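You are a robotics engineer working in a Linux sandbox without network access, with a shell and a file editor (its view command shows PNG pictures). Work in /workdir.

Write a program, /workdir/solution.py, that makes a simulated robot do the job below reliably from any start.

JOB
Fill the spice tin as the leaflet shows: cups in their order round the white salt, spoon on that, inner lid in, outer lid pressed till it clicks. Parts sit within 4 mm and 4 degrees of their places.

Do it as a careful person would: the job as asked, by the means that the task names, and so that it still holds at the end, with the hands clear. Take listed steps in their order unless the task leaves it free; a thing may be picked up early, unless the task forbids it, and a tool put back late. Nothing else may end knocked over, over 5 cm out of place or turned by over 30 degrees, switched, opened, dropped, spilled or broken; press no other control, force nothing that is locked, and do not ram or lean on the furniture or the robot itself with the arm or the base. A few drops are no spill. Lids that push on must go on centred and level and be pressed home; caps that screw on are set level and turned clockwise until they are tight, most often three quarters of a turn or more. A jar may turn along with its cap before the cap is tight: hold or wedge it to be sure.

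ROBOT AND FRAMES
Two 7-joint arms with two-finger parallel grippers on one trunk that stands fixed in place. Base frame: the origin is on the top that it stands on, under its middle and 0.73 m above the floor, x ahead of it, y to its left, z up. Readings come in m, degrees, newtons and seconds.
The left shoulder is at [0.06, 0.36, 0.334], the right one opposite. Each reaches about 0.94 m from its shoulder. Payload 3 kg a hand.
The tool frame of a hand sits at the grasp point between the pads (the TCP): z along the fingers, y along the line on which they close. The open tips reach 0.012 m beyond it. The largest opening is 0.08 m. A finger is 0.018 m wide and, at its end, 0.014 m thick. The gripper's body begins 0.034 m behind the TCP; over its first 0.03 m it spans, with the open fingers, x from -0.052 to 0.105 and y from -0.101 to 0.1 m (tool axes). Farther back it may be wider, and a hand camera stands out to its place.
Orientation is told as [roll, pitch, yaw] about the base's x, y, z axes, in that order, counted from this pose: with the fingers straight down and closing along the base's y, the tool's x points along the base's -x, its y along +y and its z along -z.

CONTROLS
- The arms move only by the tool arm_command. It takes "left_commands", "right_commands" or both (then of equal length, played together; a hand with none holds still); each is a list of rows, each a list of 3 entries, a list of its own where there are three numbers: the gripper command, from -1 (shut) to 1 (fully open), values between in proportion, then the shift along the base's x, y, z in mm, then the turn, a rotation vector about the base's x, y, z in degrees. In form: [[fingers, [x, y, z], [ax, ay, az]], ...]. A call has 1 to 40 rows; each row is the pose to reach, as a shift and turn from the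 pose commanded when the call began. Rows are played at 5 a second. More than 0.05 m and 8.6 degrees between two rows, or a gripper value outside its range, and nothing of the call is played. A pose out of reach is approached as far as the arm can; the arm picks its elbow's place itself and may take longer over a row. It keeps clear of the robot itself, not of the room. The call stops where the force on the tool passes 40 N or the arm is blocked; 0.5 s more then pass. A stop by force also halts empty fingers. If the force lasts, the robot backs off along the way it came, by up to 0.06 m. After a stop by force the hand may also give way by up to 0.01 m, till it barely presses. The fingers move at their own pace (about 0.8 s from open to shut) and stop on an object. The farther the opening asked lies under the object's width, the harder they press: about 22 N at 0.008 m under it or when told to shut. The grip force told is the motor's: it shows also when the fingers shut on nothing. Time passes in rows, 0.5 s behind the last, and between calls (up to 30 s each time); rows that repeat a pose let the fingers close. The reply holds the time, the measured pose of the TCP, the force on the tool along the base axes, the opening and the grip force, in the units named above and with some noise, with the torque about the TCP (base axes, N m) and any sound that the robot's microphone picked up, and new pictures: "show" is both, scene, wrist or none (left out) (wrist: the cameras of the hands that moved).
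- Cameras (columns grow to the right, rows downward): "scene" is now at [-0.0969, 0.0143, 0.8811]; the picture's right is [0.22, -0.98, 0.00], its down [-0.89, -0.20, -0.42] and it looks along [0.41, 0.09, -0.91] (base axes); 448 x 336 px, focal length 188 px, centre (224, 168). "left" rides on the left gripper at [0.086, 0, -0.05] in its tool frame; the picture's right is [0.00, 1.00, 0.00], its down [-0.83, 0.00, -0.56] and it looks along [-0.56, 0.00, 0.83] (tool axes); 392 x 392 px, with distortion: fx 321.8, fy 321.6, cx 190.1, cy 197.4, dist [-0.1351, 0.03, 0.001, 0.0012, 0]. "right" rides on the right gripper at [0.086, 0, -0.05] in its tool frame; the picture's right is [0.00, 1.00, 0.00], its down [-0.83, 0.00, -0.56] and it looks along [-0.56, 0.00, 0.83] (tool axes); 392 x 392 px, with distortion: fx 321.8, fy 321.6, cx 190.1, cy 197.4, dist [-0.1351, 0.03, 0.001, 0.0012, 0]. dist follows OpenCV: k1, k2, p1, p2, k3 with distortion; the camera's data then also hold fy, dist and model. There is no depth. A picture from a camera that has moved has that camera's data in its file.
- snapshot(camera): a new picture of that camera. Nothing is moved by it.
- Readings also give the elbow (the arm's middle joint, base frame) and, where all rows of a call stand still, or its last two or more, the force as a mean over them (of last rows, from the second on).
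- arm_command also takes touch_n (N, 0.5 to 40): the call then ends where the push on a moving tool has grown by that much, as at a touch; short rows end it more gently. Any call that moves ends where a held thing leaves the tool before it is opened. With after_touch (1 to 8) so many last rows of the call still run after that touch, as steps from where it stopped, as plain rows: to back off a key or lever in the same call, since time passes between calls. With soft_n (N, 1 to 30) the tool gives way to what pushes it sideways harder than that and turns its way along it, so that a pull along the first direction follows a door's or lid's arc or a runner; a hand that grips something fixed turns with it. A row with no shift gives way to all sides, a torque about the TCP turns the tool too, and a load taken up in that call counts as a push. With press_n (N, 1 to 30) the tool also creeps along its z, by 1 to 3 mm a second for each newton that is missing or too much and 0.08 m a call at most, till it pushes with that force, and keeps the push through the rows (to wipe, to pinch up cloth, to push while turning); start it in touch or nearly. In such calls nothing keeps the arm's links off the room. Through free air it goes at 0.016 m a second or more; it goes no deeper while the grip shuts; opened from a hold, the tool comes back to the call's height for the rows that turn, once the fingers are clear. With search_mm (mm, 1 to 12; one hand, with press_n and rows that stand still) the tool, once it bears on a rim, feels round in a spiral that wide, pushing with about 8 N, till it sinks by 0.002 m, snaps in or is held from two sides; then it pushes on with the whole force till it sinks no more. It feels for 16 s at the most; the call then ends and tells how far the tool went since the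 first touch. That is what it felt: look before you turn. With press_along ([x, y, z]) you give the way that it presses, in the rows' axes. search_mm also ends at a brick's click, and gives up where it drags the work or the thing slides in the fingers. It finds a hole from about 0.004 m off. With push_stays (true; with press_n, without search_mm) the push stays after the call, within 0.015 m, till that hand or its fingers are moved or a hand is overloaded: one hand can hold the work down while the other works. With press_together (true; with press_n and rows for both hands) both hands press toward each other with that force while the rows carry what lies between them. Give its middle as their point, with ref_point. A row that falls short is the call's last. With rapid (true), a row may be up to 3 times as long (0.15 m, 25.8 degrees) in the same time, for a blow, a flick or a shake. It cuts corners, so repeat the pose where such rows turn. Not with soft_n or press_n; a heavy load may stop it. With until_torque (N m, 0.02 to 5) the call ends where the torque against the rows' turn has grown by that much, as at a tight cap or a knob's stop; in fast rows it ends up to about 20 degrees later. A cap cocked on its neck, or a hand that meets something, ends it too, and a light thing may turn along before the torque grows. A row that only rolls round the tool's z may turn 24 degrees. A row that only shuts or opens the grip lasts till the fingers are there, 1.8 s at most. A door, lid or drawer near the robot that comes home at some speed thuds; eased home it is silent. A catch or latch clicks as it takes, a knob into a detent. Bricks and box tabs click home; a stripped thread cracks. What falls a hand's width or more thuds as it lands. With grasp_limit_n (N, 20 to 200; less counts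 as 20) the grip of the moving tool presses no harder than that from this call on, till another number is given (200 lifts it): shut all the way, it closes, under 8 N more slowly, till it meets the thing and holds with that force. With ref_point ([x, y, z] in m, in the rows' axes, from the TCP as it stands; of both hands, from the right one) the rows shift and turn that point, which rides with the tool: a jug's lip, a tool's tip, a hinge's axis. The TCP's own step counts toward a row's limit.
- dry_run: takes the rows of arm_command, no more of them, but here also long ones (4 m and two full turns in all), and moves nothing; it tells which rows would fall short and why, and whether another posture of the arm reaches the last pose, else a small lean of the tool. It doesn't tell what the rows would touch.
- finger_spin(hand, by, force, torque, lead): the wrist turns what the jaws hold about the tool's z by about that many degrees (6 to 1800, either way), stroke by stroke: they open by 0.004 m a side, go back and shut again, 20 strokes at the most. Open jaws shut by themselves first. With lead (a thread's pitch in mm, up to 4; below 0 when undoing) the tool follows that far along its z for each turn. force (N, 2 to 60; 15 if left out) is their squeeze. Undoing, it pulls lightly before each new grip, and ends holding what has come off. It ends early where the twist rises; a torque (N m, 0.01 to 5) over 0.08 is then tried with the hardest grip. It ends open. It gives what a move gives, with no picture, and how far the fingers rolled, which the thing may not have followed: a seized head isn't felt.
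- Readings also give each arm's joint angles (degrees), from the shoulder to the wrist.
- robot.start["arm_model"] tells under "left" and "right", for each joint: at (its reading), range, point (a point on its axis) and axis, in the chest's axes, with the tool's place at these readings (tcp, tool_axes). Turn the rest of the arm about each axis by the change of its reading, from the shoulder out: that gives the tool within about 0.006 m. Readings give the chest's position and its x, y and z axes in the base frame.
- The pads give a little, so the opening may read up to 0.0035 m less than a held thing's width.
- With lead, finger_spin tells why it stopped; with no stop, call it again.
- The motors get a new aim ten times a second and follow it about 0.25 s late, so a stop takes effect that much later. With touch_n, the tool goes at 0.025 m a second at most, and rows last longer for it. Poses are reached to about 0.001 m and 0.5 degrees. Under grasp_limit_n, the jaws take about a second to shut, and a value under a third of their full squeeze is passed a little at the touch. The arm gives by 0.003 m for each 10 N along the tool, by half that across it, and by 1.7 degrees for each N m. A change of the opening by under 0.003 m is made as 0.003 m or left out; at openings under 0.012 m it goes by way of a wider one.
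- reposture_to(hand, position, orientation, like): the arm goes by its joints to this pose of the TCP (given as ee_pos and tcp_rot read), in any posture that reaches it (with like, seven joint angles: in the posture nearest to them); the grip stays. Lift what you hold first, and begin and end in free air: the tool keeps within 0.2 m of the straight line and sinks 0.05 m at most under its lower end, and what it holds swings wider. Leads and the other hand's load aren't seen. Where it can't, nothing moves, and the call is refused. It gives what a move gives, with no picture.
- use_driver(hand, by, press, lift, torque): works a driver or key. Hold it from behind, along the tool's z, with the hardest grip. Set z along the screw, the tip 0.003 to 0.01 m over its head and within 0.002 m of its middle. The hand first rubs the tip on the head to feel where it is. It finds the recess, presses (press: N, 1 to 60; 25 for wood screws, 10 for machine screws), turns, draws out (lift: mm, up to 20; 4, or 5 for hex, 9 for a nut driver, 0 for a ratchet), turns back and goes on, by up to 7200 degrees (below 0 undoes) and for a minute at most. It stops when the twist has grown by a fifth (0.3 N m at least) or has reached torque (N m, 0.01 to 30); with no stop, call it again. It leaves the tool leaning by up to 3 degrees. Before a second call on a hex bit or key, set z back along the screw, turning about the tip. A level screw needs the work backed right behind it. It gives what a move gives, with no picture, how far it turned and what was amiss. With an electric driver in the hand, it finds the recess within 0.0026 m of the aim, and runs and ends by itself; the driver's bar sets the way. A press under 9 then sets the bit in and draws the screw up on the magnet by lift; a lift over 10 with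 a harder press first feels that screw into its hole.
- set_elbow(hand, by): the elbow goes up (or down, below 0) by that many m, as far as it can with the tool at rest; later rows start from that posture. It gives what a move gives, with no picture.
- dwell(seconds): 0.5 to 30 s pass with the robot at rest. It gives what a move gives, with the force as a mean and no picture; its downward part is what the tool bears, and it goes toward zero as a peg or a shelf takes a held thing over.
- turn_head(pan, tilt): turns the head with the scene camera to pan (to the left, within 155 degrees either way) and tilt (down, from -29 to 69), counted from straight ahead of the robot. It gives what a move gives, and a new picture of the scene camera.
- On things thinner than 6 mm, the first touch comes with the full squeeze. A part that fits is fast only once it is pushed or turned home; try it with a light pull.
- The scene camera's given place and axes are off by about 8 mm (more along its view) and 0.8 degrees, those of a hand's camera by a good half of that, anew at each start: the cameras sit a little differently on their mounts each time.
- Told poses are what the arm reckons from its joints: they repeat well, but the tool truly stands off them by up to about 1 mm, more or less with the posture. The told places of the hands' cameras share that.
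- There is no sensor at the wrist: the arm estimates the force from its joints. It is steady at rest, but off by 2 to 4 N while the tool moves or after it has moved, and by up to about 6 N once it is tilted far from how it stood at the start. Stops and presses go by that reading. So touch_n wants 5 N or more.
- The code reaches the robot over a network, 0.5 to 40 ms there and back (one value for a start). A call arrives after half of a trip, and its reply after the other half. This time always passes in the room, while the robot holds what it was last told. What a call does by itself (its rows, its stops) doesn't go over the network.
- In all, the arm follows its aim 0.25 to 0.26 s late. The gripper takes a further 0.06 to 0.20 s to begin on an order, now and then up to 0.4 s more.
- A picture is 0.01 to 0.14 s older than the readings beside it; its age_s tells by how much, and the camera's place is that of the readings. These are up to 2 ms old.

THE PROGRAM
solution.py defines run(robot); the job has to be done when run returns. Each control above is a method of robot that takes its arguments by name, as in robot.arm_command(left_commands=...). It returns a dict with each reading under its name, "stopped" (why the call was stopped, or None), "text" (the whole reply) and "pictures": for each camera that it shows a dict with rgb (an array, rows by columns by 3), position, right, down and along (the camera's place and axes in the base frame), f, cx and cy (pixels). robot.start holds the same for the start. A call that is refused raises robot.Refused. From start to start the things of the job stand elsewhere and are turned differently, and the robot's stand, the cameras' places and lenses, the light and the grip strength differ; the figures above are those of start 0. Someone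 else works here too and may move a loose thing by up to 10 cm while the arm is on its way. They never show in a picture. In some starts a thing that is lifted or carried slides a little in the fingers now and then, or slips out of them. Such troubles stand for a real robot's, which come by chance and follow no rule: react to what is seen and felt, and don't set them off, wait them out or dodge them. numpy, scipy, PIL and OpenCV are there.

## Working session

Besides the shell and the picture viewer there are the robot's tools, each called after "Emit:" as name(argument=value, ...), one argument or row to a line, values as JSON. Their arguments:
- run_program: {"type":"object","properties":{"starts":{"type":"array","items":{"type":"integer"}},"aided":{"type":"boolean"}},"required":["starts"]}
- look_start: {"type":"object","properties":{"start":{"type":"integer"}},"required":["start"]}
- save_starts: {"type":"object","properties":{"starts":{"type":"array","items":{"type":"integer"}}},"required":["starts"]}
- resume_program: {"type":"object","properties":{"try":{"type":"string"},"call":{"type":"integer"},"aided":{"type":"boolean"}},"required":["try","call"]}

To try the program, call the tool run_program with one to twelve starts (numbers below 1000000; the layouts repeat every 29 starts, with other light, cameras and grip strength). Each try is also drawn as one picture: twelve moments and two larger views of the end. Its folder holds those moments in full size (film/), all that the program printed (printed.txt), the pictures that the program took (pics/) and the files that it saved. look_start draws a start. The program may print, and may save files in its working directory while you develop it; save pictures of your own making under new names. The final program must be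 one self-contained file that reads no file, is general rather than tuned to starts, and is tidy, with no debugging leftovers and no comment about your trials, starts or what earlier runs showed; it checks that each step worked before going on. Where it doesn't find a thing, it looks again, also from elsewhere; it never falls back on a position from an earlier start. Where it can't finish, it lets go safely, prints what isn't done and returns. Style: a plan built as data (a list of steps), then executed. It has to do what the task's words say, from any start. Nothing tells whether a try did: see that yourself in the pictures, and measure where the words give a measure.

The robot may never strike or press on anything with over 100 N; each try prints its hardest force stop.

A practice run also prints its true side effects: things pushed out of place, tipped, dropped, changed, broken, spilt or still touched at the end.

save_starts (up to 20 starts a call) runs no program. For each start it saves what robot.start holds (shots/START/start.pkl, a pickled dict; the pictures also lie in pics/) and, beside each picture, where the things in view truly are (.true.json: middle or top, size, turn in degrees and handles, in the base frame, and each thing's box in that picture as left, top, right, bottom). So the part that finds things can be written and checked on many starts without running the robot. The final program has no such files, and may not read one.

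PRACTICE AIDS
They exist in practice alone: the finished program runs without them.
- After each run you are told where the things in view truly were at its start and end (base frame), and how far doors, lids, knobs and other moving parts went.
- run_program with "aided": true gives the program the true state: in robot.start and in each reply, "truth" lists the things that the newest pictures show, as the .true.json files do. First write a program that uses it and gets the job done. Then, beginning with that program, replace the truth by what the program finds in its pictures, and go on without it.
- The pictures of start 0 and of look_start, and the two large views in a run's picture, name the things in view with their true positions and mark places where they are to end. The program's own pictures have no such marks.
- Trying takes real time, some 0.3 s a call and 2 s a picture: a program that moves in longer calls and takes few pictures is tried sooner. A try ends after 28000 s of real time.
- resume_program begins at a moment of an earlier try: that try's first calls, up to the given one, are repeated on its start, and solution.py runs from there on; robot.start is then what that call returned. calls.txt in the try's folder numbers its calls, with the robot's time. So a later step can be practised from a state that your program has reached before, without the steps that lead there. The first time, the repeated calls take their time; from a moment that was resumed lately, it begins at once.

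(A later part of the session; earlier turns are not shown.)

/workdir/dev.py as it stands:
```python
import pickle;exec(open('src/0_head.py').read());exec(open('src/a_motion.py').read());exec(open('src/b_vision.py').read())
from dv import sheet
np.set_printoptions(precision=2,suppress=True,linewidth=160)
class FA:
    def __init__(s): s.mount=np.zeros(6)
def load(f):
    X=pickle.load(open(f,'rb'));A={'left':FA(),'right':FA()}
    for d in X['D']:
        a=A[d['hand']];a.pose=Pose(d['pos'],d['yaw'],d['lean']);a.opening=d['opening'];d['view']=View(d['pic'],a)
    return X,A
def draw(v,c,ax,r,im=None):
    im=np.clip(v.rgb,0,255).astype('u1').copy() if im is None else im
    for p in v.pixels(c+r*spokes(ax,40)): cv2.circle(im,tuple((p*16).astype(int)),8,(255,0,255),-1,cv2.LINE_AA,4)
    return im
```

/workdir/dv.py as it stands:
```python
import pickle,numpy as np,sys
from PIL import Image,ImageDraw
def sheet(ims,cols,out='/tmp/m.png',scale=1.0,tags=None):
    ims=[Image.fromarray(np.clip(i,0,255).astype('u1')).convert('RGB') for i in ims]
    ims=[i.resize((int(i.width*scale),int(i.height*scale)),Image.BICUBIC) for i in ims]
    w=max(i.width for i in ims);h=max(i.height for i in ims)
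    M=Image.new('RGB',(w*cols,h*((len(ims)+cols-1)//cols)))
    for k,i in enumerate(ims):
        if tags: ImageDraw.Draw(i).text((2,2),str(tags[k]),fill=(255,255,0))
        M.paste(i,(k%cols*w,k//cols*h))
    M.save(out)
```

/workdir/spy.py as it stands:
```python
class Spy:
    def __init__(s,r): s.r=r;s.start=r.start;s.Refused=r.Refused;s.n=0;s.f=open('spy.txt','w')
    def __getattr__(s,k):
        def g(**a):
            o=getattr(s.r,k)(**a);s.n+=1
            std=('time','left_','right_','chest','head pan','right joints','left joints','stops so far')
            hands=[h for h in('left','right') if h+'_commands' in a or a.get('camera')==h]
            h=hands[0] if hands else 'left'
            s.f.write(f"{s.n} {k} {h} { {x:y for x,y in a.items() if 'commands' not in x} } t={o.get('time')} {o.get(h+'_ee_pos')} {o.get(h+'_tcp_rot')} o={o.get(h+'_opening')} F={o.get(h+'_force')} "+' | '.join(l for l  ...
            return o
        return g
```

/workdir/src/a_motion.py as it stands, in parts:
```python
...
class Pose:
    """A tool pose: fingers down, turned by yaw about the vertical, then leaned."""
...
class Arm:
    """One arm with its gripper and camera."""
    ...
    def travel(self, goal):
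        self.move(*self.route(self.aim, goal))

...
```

```bash
cd /workdir && tail -n 12 runs/019_start8/spy.txt | cut -c1-260; sed -n '260,270p' runs/019_start3/spy.txt | cut -c1-200; sed -n '197,204p;216,223p' runs/019_start3/spy.txt | cut -c1-200; ls runs/019_start8/film
```

```text
143 arm_command right {} t=227.0 [0.3168, 0.1289, 0.1363] [-0.1, 0.1, 119.7] o=0.02 F=[1.4, 0.9, 0.0] 
144 arm_command right {'touch_n': 6} t=235.3 [0.3173, 0.1293, 0.0587] [-0.1, 0.1, 119.7] o=0.02 F=[-0.1, 0.0, 0.8] 
145 arm_command right {'touch_n': 6} t=237.7 [0.3169, 0.1299, 0.0544] [0.0, 0.1, 119.8] o=0.02 F=[-0.9, 0.4, 1.1] stopped in row 9 (right hand): the force on the tool changed by as much as was asked; the commanded pose now lies on the row's line, as far along 
146 arm_command right {} t=239.2 [0.3171, 0.1289, 0.0545] [-0.3, 0.2, 120.2] o=0.0126 F=[0.1, 1.1, 1.2] 
147 arm_command right {} t=240.5 [0.3169, 0.1296, 0.1394] [-0.3, 0.1, 120.2] o=0.0126 F=[1.0, -0.2, -0.1] 
148 snapshot right {'camera': 'right'} t=None None None o=None F=None taken
149 arm_command right {} t=247.5 [0.4064, -0.1401, 0.2257] [-0.2, 0.0, 55.0] o=0.0126 F=[0.0, -1.1, 1.0] the right forearm leant on something, up to 102 N | hardest press of base, trunk or arm so far: 101 N | stopped in row 15 (right hand): the arm was blocked
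150 arm_command right {} t=252.2 [0.3999, -0.0599, 0.2901] [0.0, 40.1, 0.2] o=0.0799 F=[0.5, 0.4, 1.0] hardest press of base, trunk or arm so far: 101 N
151 snapshot right {'camera': 'right'} t=None None None o=None F=None taken
152 arm_command right {} t=254.3 [0.4003, -0.2202, 0.2901] [0.1, 40.1, 0.1] o=0.0799 F=[-0.2, 2.3, 1.5] hardest press of base, trunk or arm so far: 101 N
153 snapshot right {'camera': 'right'} t=None None None o=None F=None taken
154 arm_command right {} t=257.3 [0.4141, -0.2465, 0.2887] [-0.5, 33.1, 0.1] o=0.0799 F=[-0.6, 0.9, 1.1] the right forearm leant on something, up to 261 N | hardest press of base, trunk or arm so far: 261 N | stopped in row 4 (right hand): the arm was blocked 
260 arm_command left {} t=446.0 [0.2993, 0.7, 0.2793] [-0.1, 0.4, 45.0] o=0.0107 F=[0.1, 0.9, -1.9] 
261 dry_run right {} t=None None None o=None F=None every row is in reach
262 arm_command right {} t=449.5 [0.443, -0.112, 0.1151] [-0.2, 0.2, 32.7] o=0.0364 F=[-1.5, 2.2, -0.1] 
263 snapshot right {'camera': 'right'} t=None None None o=None F=None taken
264 arm_command right {'touch_n': 6} t=452.2 [0.443, -0.1122, 0.0601] [-0.1, 0.1, 32.7] o=0.0364 F=[-0.2, 0.2, 0.4] 
265 arm_command right {'touch_n': 6} t=455.8 [0.4425, -0.1118, 0.0297] [-0.1, 0.1, 32.7] o=0.0364 F=[-0.1, 1.8, 0.0] 
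266 snapshot right {'camera': 'right'} t=None None None o=None F=None taken
267 arm_command right {} t=457.3 [0.4426, -0.1119, 0.0297] [-0.1, 0.1, 32.7] o=0.0212 F=[-0.2, 1.8, 0.0] 
268 arm_command right {} t=458.6 [0.4425, -0.1119, 0.0297] [-0.2, 0.1, 32.7] o=0.0282 F=[-0.2, 1.9, -0.1] 
269 arm_command right {} t=459.9 [0.4423, -0.1124, 0.1155] [-0.2, 0.1, 32.7] o=0.0282 F=[-0.2, 2.0, -3.6] 
270 arm_command right {} t=463.6 [0.4001, -0.0602, 0.2901] [-0.3, 40.2, -0.3] o=0.0799 F=[-2.3, 0.4, -2.2] 
197 snapshot left {'camera': 'left'} t=None None None o=None F=None taken
198 snapshot left {'camera': 'left'} t=None None None o=None F=None taken
199 arm_command left {} t=332.3 [0.3743, 0.0312, 0.1361] [-0.1, 0.0, -59.9] o=0.0192 F=[0.4, 0.2, -1.0] 
200 arm_command left {'touch_n': 6} t=340.6 [0.3744, 0.0312, 0.0592] [-0.1, 0.0, -59.9] o=0.0192 F=[0.1, 0.0, -0.5] 
201 arm_command left {'touch_n': 6} t=342.9 [0.3744, 0.031, 0.0543] [-0.1, 0.0, -59.9] o=0.0192 F=[0.4, -0.5, 0.4] stopped in row 9 (left hand): the force on the tool changed by as much as was asked; 
202 arm_command left {} t=344.3 [0.3745, 0.031, 0.0543] [-0.1, 0.0, -59.9] o=0.0113 F=[0.3, -0.7, -0.2] 
203 arm_command left {} t=345.6 [0.3736, 0.0317, 0.1389] [-0.2, -0.1, -59.9] o=0.0113 F=[0.4, -1.0, -1.3] 
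204 snapshot left {'camera': 'left'} t=None None None o=None F=None taken
216 snapshot left {'camera': 'left'} t=None None None o=None F=None taken
217 snapshot left {'camera': 'left'} t=None None None o=None F=None taken
218 arm_command left {} t=365.5 [0.3749, 0.1296, 0.1361] [0.1, 0.0, -119.9] o=0.0192 F=[-0.7, -1.3, -1.8] 
219 arm_command left {'touch_n': 6} t=373.9 [0.3753, 0.1292, 0.0597] [0.1, 0.1, -119.9] o=0.0192 F=[1.6, -1.2, -0.5] 
220 arm_command left {'touch_n': 6} t=375.9 [0.3751, 0.129, 0.0548] [0.1, 0.1, -119.9] o=0.0192 F=[0.3, -0.1, -0.3] stopped in row 7 (left hand): the force on the tool changed by as much as was asked;
221 arm_command left {} t=377.2 [0.3753, 0.1293, 0.0547] [0.3, 0.3, -119.8] o=0.0122 F=[0.3, 0.6, -0.8] 
222 arm_command left {} t=378.5 [0.3741, 0.1295, 0.1394] [0.3, 0.3, -119.8] o=0.0122 F=[-0.9, -0.8, -1.6] 
223 snapshot left {'camera': 'left'} t=None None None o=None F=None taken
00_0s.png
01_13s.png
02_36s.png
03_50s.png
04_68s.png
05_86s.png
06_107s.png
07_131s.png
08_163s.png
09_184s.png
10_226s.png
11_257s.png
```

View /workdir/runs/019_start8/film.png

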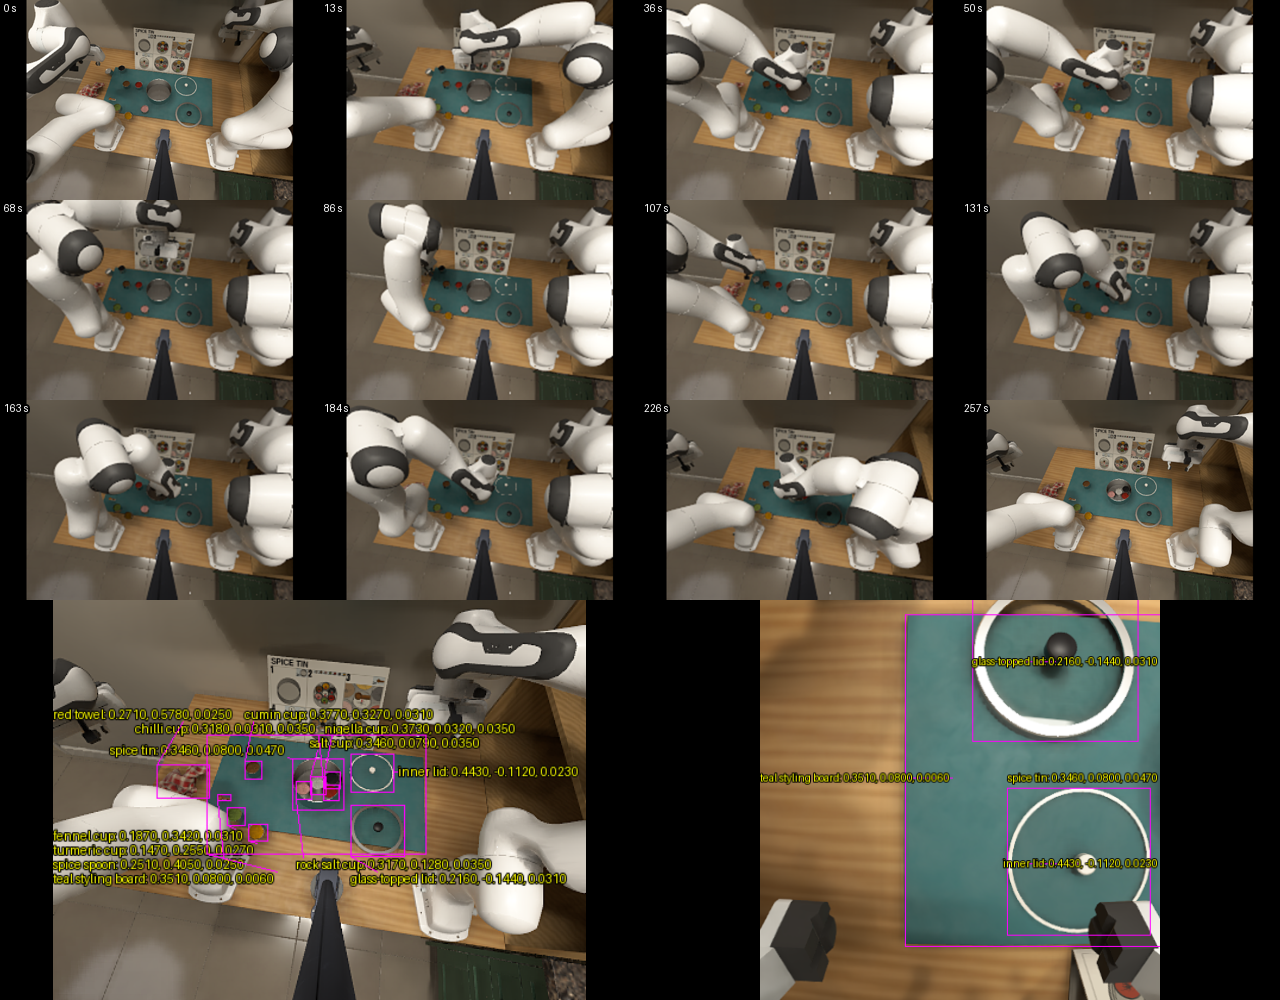

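```bash
cd /workdir && sed -i "s/ F={o.get(h+'_force')} \"/ F={o.get(h+'_force')} E={o.get(h+'_elbow')} J={o.get(h+'_joint angles')} \"/" spy.py && cat > exp4.py <<'E'
import pickle
def run(robot):
    robot=Spy(robot)
    L,R=Arm(robot,'left'),Arm(robot,'right');P=[]
    def show(tag,r=None):
        r=r or robot.dwell(seconds=0.5);print(tag,np.round(r['left_elbow'],2),np.round(r['left_joint angles']).astype(int))
    L.travel(Pose([0.3,0.7,0.28],45));show('park')
    R.travel(Pose([0.40,-0.2,0.2],0))
    for pan,tl in((-60,40),(-45,15),(60,30)):
        P.append(robot.turn_head(pan=pan,tilt=tl)['pictures']['scene'])
    R.travel(Pose([0.42,-0.36,0.25],0))
    for pan,tl in((-60,40),):
        P.append(robot.turn_head(pan=pan,tilt=tl)['pictures']['scene'])
    pickle.dump(P,open('p.pkl','wb'))
    c=[0.346,0.08,0.17]
    for dy in(0,45,90,0,-45,-90,0):
        L.travel(Pose(c,-44+dy));show(f'yaw {dy}')
    for k in range(2):
        r=robot.set_elbow(hand='left',by=0.2);show('up',r);print(r['text'].split('\n')[-1][:200],r['time'])
    L.travel(Pose(c,46));show('yaw 90')
    r=robot.set_elbow(hand='left',by=0.2);show('up',r)
    L.travel(Pose([0.3,0.7,0.28],45));show('park')
    r=robot.set_elbow(hand='left',by=0.2);show('up',r)
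    print(robot.start['arm_model']['left'])
E
cat src/0_head.py src/a_motion.py spy.py exp4.py > solution.py; cat kin.py | head -40
```

```text
import numpy as np,pickle
from scipy.spatial.transform import Rotation as Rot
from scipy.optimize import least_squares
st=pickle.load(open('/workdir/shots/0/start.pkl','rb'))
def rod(a,t):
    K=np.array([[0,-a[2],a[1]],[a[2],0,-a[0]],[-a[1],a[0],0]]);return np.eye(3)+np.sin(t)*K+(1-np.cos(t))*K@K
def fk(h,q):
    m=st['arm_model'][h];R=np.eye(3);t=np.array(st['chest position']);pts=[];ax=[]
    for i in range(7):
        a=np.array(m['axis'][i]);a/=np.linalg.norm(a);p=np.array(m['point'][i])
        pts.append(R@p+t);ax.append(R@a)
        Q=rod(a,np.radians(q[i]-m['at'][i]));t=t+R@(p-Q@p);R=R@Q
    return R@m['tcp']+t,R@np.array(m['tool_axes']).T,np.array(pts),np.array(ax)
if __name__=='__main__':
    for h in('left','right'):
        p,R,pts,ax=fk(h,[0]*7);print(h,p.round(3),R.round(2),pts.round(3),ax.round(2),sep='\n')
    rng=np.random.default_rng(0)
    lim=np.array(st['arm_model']['right']['range'])
    for r in(0.28,0.25,0.22,0.2,0.18,0.15):
      for z in (0.04,0.15):
        sols=[]
        for k in range(40):
            def f(q):
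                p,R,_,_=fk('right',q);return np.r_[p-[0.06+r,-0.36,z],0.3*R[:2,2],0.3*(R[2,2]+1),(q[3]-150)*1e-6]
            s=least_squares(f,rng.uniform(lim[:,0]+2,lim[:,1]-2),bounds=(lim[:,0]+1,lim[:,1]-1),max_nfev=60)
            if s.cost<1e-8: sols.append(np.r_[s.x[:6],fk('right',s.x)[2][3]*1000].round().astype(int))
        print(r,z,len(sols));[print('   ',s) for s in sols[:3]]
```

Emit:
run_program(
  starts=[8],
  aided=true,
)

```text
start 8: the program ran to its end; ended at 62 s after 30 calls; force stops 0; side effects: none; picture: runs/020_start8/film.png
truly, at the start (base frame, m): spice tin middle [0.346, 0.08, 0.047], turned -90.0 degrees; salt cup middle [0.473, 0.492, 0.025], turned -165.0 degrees; turmeric cup middle [0.147, 0.255, 0.027], turned 64.0 degrees; nigella cup middle [0.51, 0.398, 0.031], turned -94.0 degrees; chilli cup middle [0.382, 0.234, 0.031], turned 117.0 degrees; fennel cup middle [0.187, 0.342, 0.031], turned 3.0 degrees; rock salt cup middle [0.203, 0.155, 0.031], turned 175.0 degrees; cumin cup middle [0.377, 0.327, 0.031], turned -161.0 degrees; spice spoon middle [0.251, 0.405, 0.025], turned -90.0 degrees; inner lid middle [0.443, -0.112, 0.023], turned -90.0 degrees; glass-topped lid middle [0.216, -0.144, 0.031], turned -169.0 degrees; spoon rest middle [0.251, 0.405, 0.016], turned -90.0 degrees; red towel middle [0.271, 0.578, 0.025], its own corners [[0.364, 0.506, 0.001], [0.257, 0.598, 0.001], [0.221, 0.512, 0.001], [0.352, 0.622, 0.001]], 21% lying open
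truly, at the end (base frame, m): spice tin middle [0.346, 0.08, 0.047], turned -90.0 degrees; salt cup middle [0.473, 0.492, 0.025], turned -165.0 degrees; nigella cup middle [0.51, 0.398, 0.031], turned -94.0 degrees; chilli cup middle [0.382, 0.234, 0.031], turned 117.0 degrees; cumin cup middle [0.377, 0.327, 0.031], turned -161.0 degrees; spice spoon middle [0.251, 0.405, 0.025], turned -90.0 degrees; inner lid middle [0.443, -0.112, 0.023], turned -90.0 degrees; glass-topped lid middle [0.216, -0.144, 0.031], turned -169.0 degrees; red towel middle [0.271, 0.578, 0.025], its own corners [[0.364, 0.506, 0.001], [0.257, 0.598, 0.001], [0.221, 0.512, 0.001], [0.352, 0.622, 0.001]], 21% lying open; spoon rest middle [0.251, 0.405, 0.016], turned -90.0 degrees
park [-0.04  0.4   0.64] [ -9 -26 -45 146 -23  56   8]
yaw 0 [0.09 0.34 0.66] [ 51  -8  -6 156  -2  32   2]
yaw 45 [0.09 0.33 0.66] [ 46  -8  -1 156  -1  32  46]
yaw 90 [0.09 0.33 0.66] [ 41  -8   4 156   0  32  90]
yaw 0 [0.09 0.34 0.66] [ 52  -8  -7 156  -2  32   2]
yaw -45 [0.09 0.34 0.66] [ 55  -8 -11 156  -3  32 -43]
yaw -90 [0.1  0.34 0.66] [ 58  -8 -14 156  -4  32 -87]
yaw 0 [0.09 0.34 0.66] [ 48  -8  -4 156  -1  32   1]
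up [0.09 0.34 0.66] [ 48  -8  -4 156  -1  32   1]
head pan, tilt: [-60.1, 40.0] 48.3
up [0.09 0.34 0.66] [ 48  -8  -4 156  -1  32   1]
head pan, tilt: [-60.1, 40.0] 49.1
yaw 90 [0.09 0.33 0.66] [ 42  -8   2 156   1  32  90]
up [0.09 0.33 0.66] [ 42  -8   2 156   1  32  90]
park [-0.07  0.43  0.63] [  2 -33 -54 146 -31  59  14]
up [-0.01  0.38  0.65] [-19 -23 -35 147 -16  53   3]
{'at': [5.72, -61.82, -18.55, 161.97, -16.6, 78.98, -0.07], 'range': [[-164.0, 164.0], [-99.0, 99.0], [-164.0, 164.0], [6.0, 174.0], [-164.0, 164.0], [-33.0, 179.0], [-209.0, 119.0]], 'point': [[0.06, 0.36, 0.0], [0.06, 0.36, 0.0], [-0.2172, 0.3878, 0.1492], [-0.1778, 0.4102, 0.2182], [0.2142, 0.434, 0.2227], [0.2142, 0.434, 0.2227], [0.3023, 0.4341, 0.1158]], 'axis': [[0.0, 0.0, -1.0], [0.0997, 0.995, 0.0], [0.8771, -0.0879, -0.4722], [-0.0549, 0.9583, -0.2805], [-0.9817, -0.0006, 0.1904], [-0.0006, 1.0, 0.0], [-0.0007, 0.0, 1.0]], 'slides': [False, False, False, False, False, False, False], 'tcp': [0.3024, 0.4341, 0.0158], 'tool_axes': [[-1.0, 0.0006, -0.0007], [0.0006, 1.0, 0.0], [0.0007, 0.0, -1.0]]}
```

```bash
cd /workdir && head -n 22 runs/020_start8/printed.txt | cut -c1-200; python3 - <<'E'
from dev import *
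P=pickle.load(open('runs/020_start8/p.pkl','rb'))
sheet([p['rgb']*1.3 for p in P],2,'/tmp/m.png',2)
E
```

```text
park [-0.04  0.4   0.64] [ -9 -26 -45 146 -23  56   8]
yaw 0 [0.09 0.34 0.66] [ 51  -8  -6 156  -2  32   2]
yaw 45 [0.09 0.33 0.66] [ 46  -8  -1 156  -1  32  46]
yaw 90 [0.09 0.33 0.66] [ 41  -8   4 156   0  32  90]
yaw 0 [0.09 0.34 0.66] [ 52  -8  -7 156  -2  32   2]
yaw -45 [0.09 0.34 0.66] [ 55  -8 -11 156  -3  32 -43]
yaw -90 [0.1  0.34 0.66] [ 58  -8 -14 156  -4  32 -87]
yaw 0 [0.09 0.34 0.66] [ 48  -8  -4 156  -1  32   1]
up [0.09 0.34 0.66] [ 48  -8  -4 156  -1  32   1]
head pan, tilt: [-60.1, 40.0] 48.3
up [0.09 0.34 0.66] [ 48  -8  -4 156  -1  32   1]
head pan, tilt: [-60.1, 40.0] 49.1
yaw 90 [0.09 0.33 0.66] [ 42  -8   2 156   1  32  90]
up [0.09 0.33 0.66] [ 42  -8   2 156   1  32  90]
park [-0.07  0.43  0.63] [  2 -33 -54 146 -31  59  14]
up [-0.01  0.38  0.65] [-19 -23 -35 147 -16  53   3]
{'at': [5.72, -61.82, -18.55, 161.97, -16.6, 78.98, -0.07], 'range': [[-164.0, 164.0], [-99.0, 99.0], [-164.0, 164.0], [6.0, 174.0], [-164.0, 164.0], [-33.0, 179.0], [-209.0, 119.0]], 'point': [[0.06,
```

View /tmp/m.png

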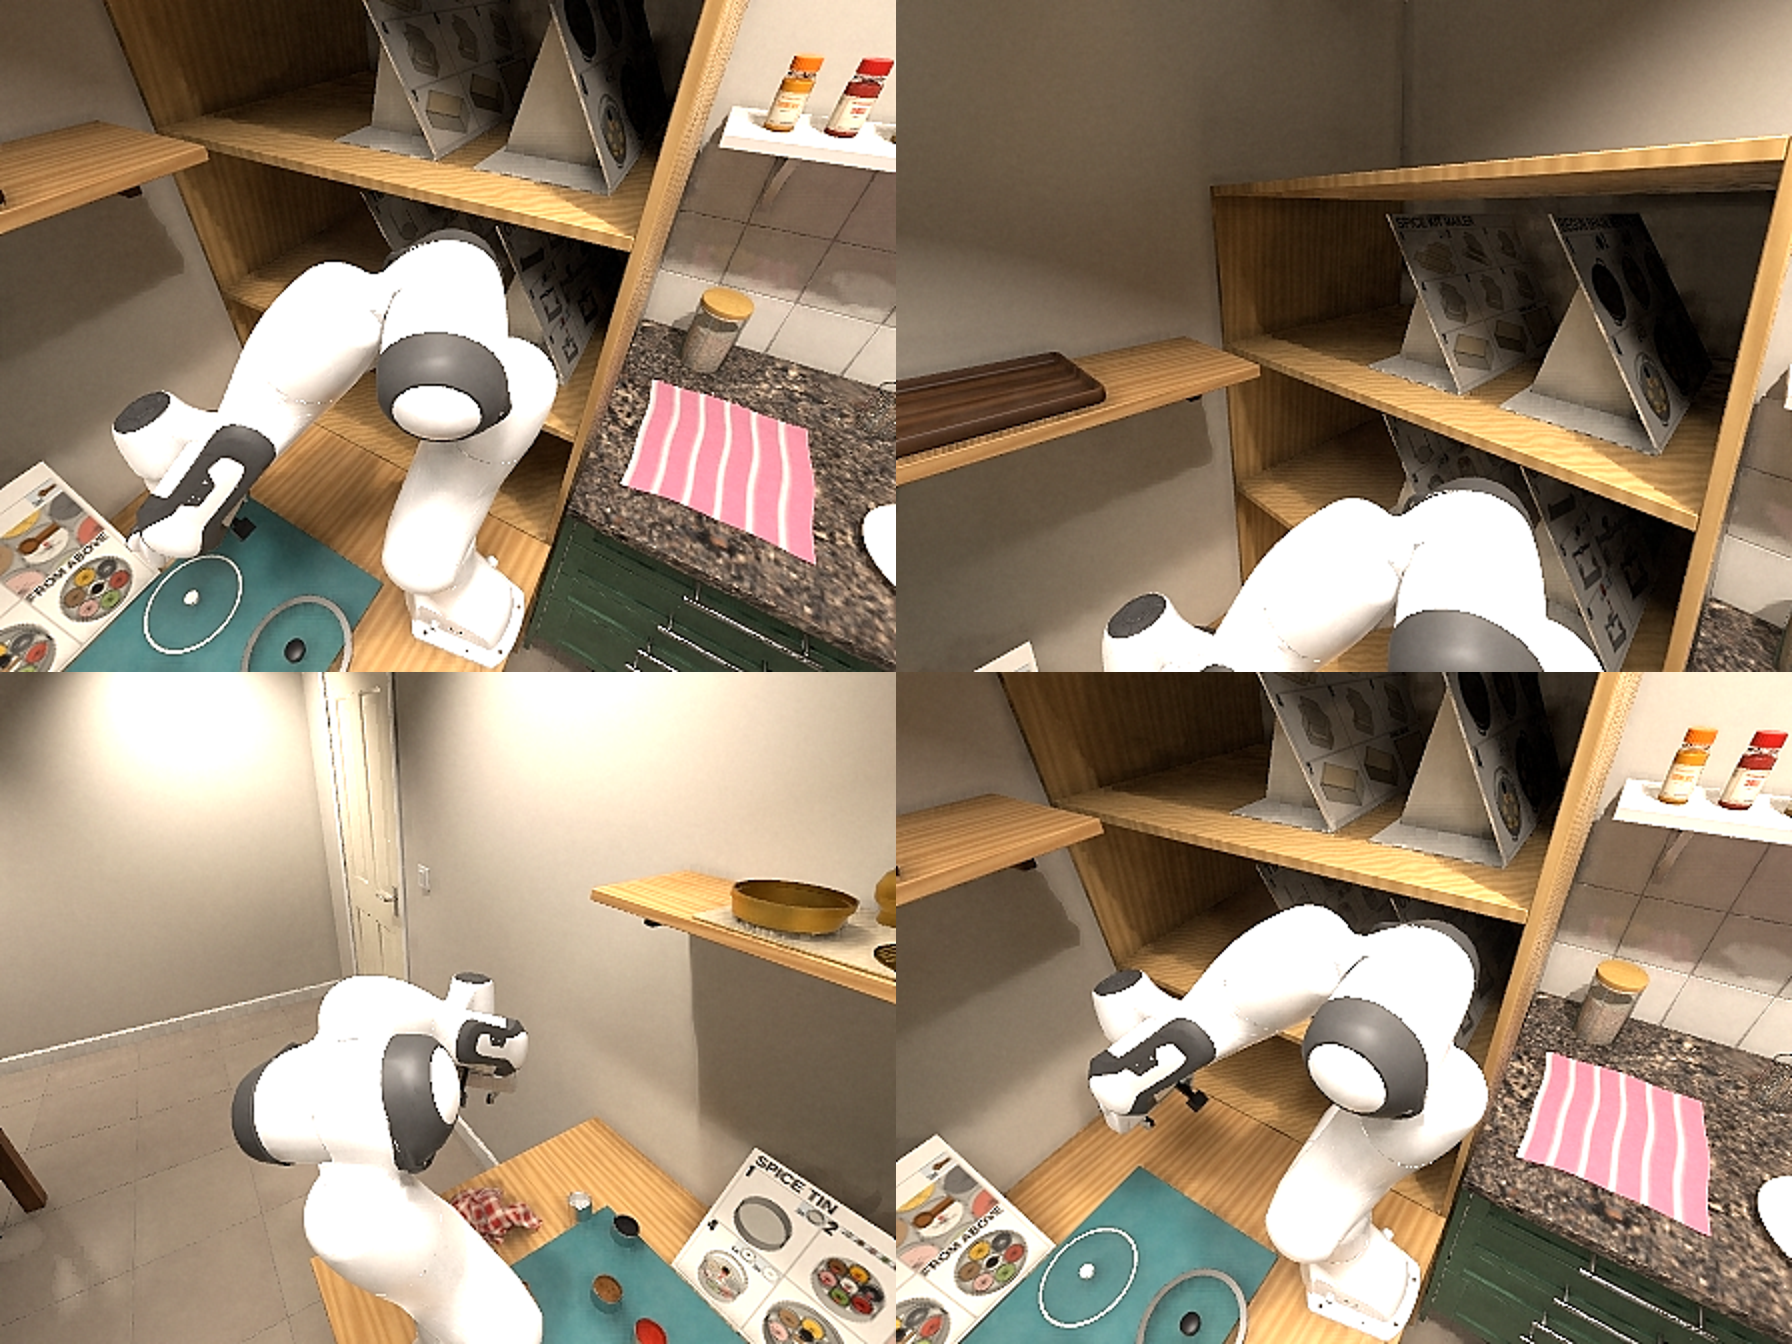

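```bash
cd /workdir && ls && cat mk.sh && cat src/0_head.py && cat src/a_motion.py
```

```text
aided.py
dev.py
dv.py
ed.py
exp1.py
exp2.py
exp3.py
exp4.py
head.py
kin.py
lg.sh
lib0.py
mk.sh
mont.py
pics
runs
shots
solution.py
spy.py
src
start0
t1.py
t2.py
t3.py
t4.py
tab.py
tab2.py
#!/bin/bash
cat src/0_head.py src/a_motion.py src/b_vision.py src/c_plan.py src/d_job.py > solution.py
if [ "$1" != "" ]; then sed 's/^exec(SPY)$//' $1 | cat spy.py - >> solution.py; fi
python3 -m pyflakes solution.py 2>/dev/null; python3 -c "import ast;ast.parse(open('solution.py').read())"
"""Fills the spice tin: seven cups, the spoon, the inner lid and the outer lid.

Lengths are in metres and angles in degrees, in the base frame. Things are found with the hand cameras.
A part that can't be taken from straight above is first set down where it can.
"""
from collections import namedtuple

import cv2
import numpy as np
from scipy.ndimage import gaussian_filter1d, maximum_filter
from scipy.optimize import least_squares, linear_sum_assignment
from scipy.spatial.transform import Rotation

UP = np.array([0.0, 0.0, 1.0])

# The leaflet: the bearing of each cup from the salt, and where the spoon's bowl points.
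CUP_BEARINGS = {"salt": None, "turmeric": 0, "nigella": -60, "chilli": -120, "fennel": 180, "rock salt": 120, "cumin": 60}
CUP_CIRCLE = 0.0565
SPOON_BEARING = 90

# Outline: (radius, depth under the top) of each step of a part. Seat: height of its top over the tin's foot.
Shape = namedtuple("Shape", "height outline seat")
TIN = Shape(0.070, [(0.0875, 0.0)], 0.070)
CUP = Shape(0.038, [(0.027, 0.0)], 0.042)
SPOON = Shape(0.010, [(0.026, 0.0)], 0.034)
INNER_LID = Shape(0.021, [(0.082, 0.018), (0.009, 0.0)], 0.063)
OUTER_LID = Shape(0.037, [(0.0915, 0.023), (0.016, 0.0)], 0.098)

BOARD_TOP = 0.012
BOARD_HALF = np.array([0.19, 0.39])
LEAFLET_SLOPE, LEAFLET_HALF_WIDTH = 1.39, 0.24
TEAL = np.array([55, 100, 97], np.float32)

SHOULDER_ROOM = 0.33
TRAVEL_HEIGHT = 0.17
HOVER = 0.085


class Trouble(Exception):
    """A step did not go as it should."""


class Blocked(Trouble):
    """There is no clear way to a part just now."""


# ---------------------------------------------------------------- poses and arms

def turn(vector):
    """Rotation matrix of a rotation vector."""
    return Rotation.from_rotvec(vector, degrees=True).as_matrix()


def heading(degrees):
    return np.array([np.cos(np.radians(degrees)), np.sin(np.radians(degrees)), 0.0])


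def bearing(vector):
    return np.degrees(np.arctan2(vector[1], vector[0]))


def wrap(angle, about=0.0):
    return about + (angle - about + 180) % 360 - 180


def gap(a, b):
    """Level distance between two points."""
    return float(np.hypot(a[0] - b[0], a[1] - b[1]))


def at_height(point, z):
    return np.array([point[0], point[1], z])


def tilt(axis):
    return float(np.degrees(np.arccos(np.clip(axis[2], -1, 1))))


def lean_towards(direction, degrees):
    """Level rotation vector that tips the vertical towards a bearing."""
    return degrees * heading(direction + 90)


def lean_of(axis):
    """Level rotation vector that takes the vertical to an axis."""
    return lean_towards(bearing(axis), tilt(axis))


class Pose:
    """A tool pose: fingers down, turned by yaw about the vertical, then leaned."""

    def __init__(self, pos, yaw=0.0, lean=(0.0, 0.0, 0.0)):
        self.pos, self.yaw, self.lean = np.array(pos, float), float(yaw), np.array(lean, float)
        self.rot = turn(self.lean) @ turn(self.yaw * UP)
        self.axes = self.rot * [-1, 1, -1]

    @staticmethod
    def of(pos, rot, near_yaw):
        lean = lean_of(rot[:, 2])
        return Pose(pos, wrap(bearing((turn(lean).T @ rot)[:, 0]), near_yaw), lean)

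    def at(self, pos):
        return Pose(pos, self.yaw, self.lean)

    def shifted(self, shift):
        return self.at(self.pos + shift)

    def backed(self, distance):
        return self.shifted(-distance * self.axes[:, 2])

    def swung(self, degrees):
        return Pose(self.pos, self.yaw + degrees, turn(degrees * UP) @ self.lean)

    def blend(self, other, share):
        yaw = self.yaw + share * (other.yaw - self.yaw)
        first, last = self.swung(yaw - self.yaw), other.swung(yaw - other.yaw)
        return Pose(self.pos + share * (other.pos - self.pos), yaw, first.lean + share * (last.lean - first.lean))


class Arm:
    """One arm with its gripper and camera."""

    def __init__(self, robot, name):
        self.robot, self.name = robot, name
        start = robot.start
        self.shoulder = np.add(start["chest position"], start["arm_model"][name]["point"][0])
        self.mount = np.zeros(6)
        self.held = None
        self.snaps = 0
        self.read(start)
        self.aim, self.width = self.pose, self.opening

    def read(self, reply):
        pos = np.array(reply[self.name + "_ee_pos"])
        rot = Rotation.from_euler("xyz", reply[self.name + "_tcp_rot"], degrees=True).as_matrix()
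        self.pose = Pose.of(pos, rot, self.outward(pos))
        self.opening = reply[self.name + "_opening"]
        self.snaps += any(line.startswith("heard") and ("snap" in line or "click" in line)
                          for line in reply.get("text", "").splitlines())

    def outward(self, point):
        return bearing(point - self.shoulder)

    def reach(self, point):
        return gap(point, self.shoulder)

    def suits(self, pose):
        """A quick guess at whether the arm can take a pose."""
        wrist = pose.backed(0.21).pos
        other = self.shoulder * [1, -1, 1]
        return (0.285 < self.reach(wrist) < 0.77 and min(gap(pose.pos, other), gap(wrist, other)) > 0.19
                and abs(pose.yaw - self.outward(pose.pos)) < 100)

    def gate(self, pose):
        """The way in to a pose: above the things and clear of the shoulder."""
        pos = pose.pos + max(0, SHOULDER_ROOM - self.reach(pose.pos)) * heading(self.outward(pose.pos))
        return pose.at(at_height(pos, max(pos[2], TRAVEL_HEIGHT)))

    def route(self, start, goal):
        return [self.gate(start), self.gate(goal), goal]

    def path(self, stops, step, twist):
        """Poses through the stops, in short steps, bent round the arm's own shoulder."""
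        poses, start = [], self.aim
        for stop in stops:
            least = min(self.reach(start.pos), self.reach(stop.pos), SHOULDER_ROOM)
            swing = abs(stop.yaw - start.yaw) + np.linalg.norm(stop.lean - start.swung(stop.yaw - start.yaw).lean)
            count = int(max(1, np.ceil(np.linalg.norm(stop.pos - start.pos) / step), np.ceil(swing / twist)))
            for k in range(1, count + 1):
                pose = start.blend(stop, k / count)
                poses.append(pose.shifted(max(0, least - self.reach(pose.pos)) * heading(self.outward(pose.pos))))
            start = stop
        return poses

    def rows(self, poses):
        rows, last = [], np.zeros(3)
        fingers = float(np.clip(self.width / 0.04 - 1, -1, 1))
        for pose in poses:
            vector = Rotation.from_matrix(pose.rot @ self.aim.rot.T).as_rotvec(degrees=True)
            other = vector * (1 - 360 / max(np.linalg.norm(vector), 1e-6))
            last = min(vector, other, key=lambda v: np.linalg.norm(v - last))
            rows.append([fingers, (1000 * (pose.pos - self.aim.pos)).tolist(), last.tolist()])
        return {self.name + "_commands": rows}

    def can_follow(self, stops):
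        return "every row is in reach" in self.robot.dry_run(**self.rows(self.path(stops, 0.15, 45)[:40]))["text"]

    def play(self, poses, **options):
        """Plays the poses; returns why the arm stopped early, or None."""
        for first in range(0, len(poses), 40):
            part = poses[first:first + 40]
            reply = self.robot.arm_command(**self.rows(part), **options)
            self.read(reply)
            self.aim = part[-1]
            if reply["stopped"] or np.linalg.norm(self.aim.pos - self.pose.pos) > 0.002:
                self.aim = self.pose
            if reply["stopped"]:
                return reply["stopped"]
        return None

    def move(self, *stops):
        """Moves through free air."""
        why = self.play(self.path(stops, 0.022 if self.held else 0.03, 6))
        if not why and self.aim is self.pose and np.linalg.norm(stops[-1].pos - self.pose.pos) < 0.02:
            why = self.play(self.path(stops[-1:], 0.01, 3))
        if why or np.linalg.norm(stops[-1].pos - self.pose.pos) > 0.003:
            raise Trouble(f"the {self.name} arm did not get through: {why or 'the pose is out of reach'}")

    def travel(self, goal):
        self.move(*self.route(self.aim, goal))

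    def feel(self, goal, step=0.002):
        """Moves slowly towards a pose; tells whether it touched something on the way."""
        return self.play(self.path([goal], step, 2), touch_n=6) is not None

    def set_jaws(self, width):
        self.width = width
        self.play([self.aim] * 3)

    def look(self):
        return View(self.robot.snapshot(camera=self.name)["pictures"][self.name], self)
```

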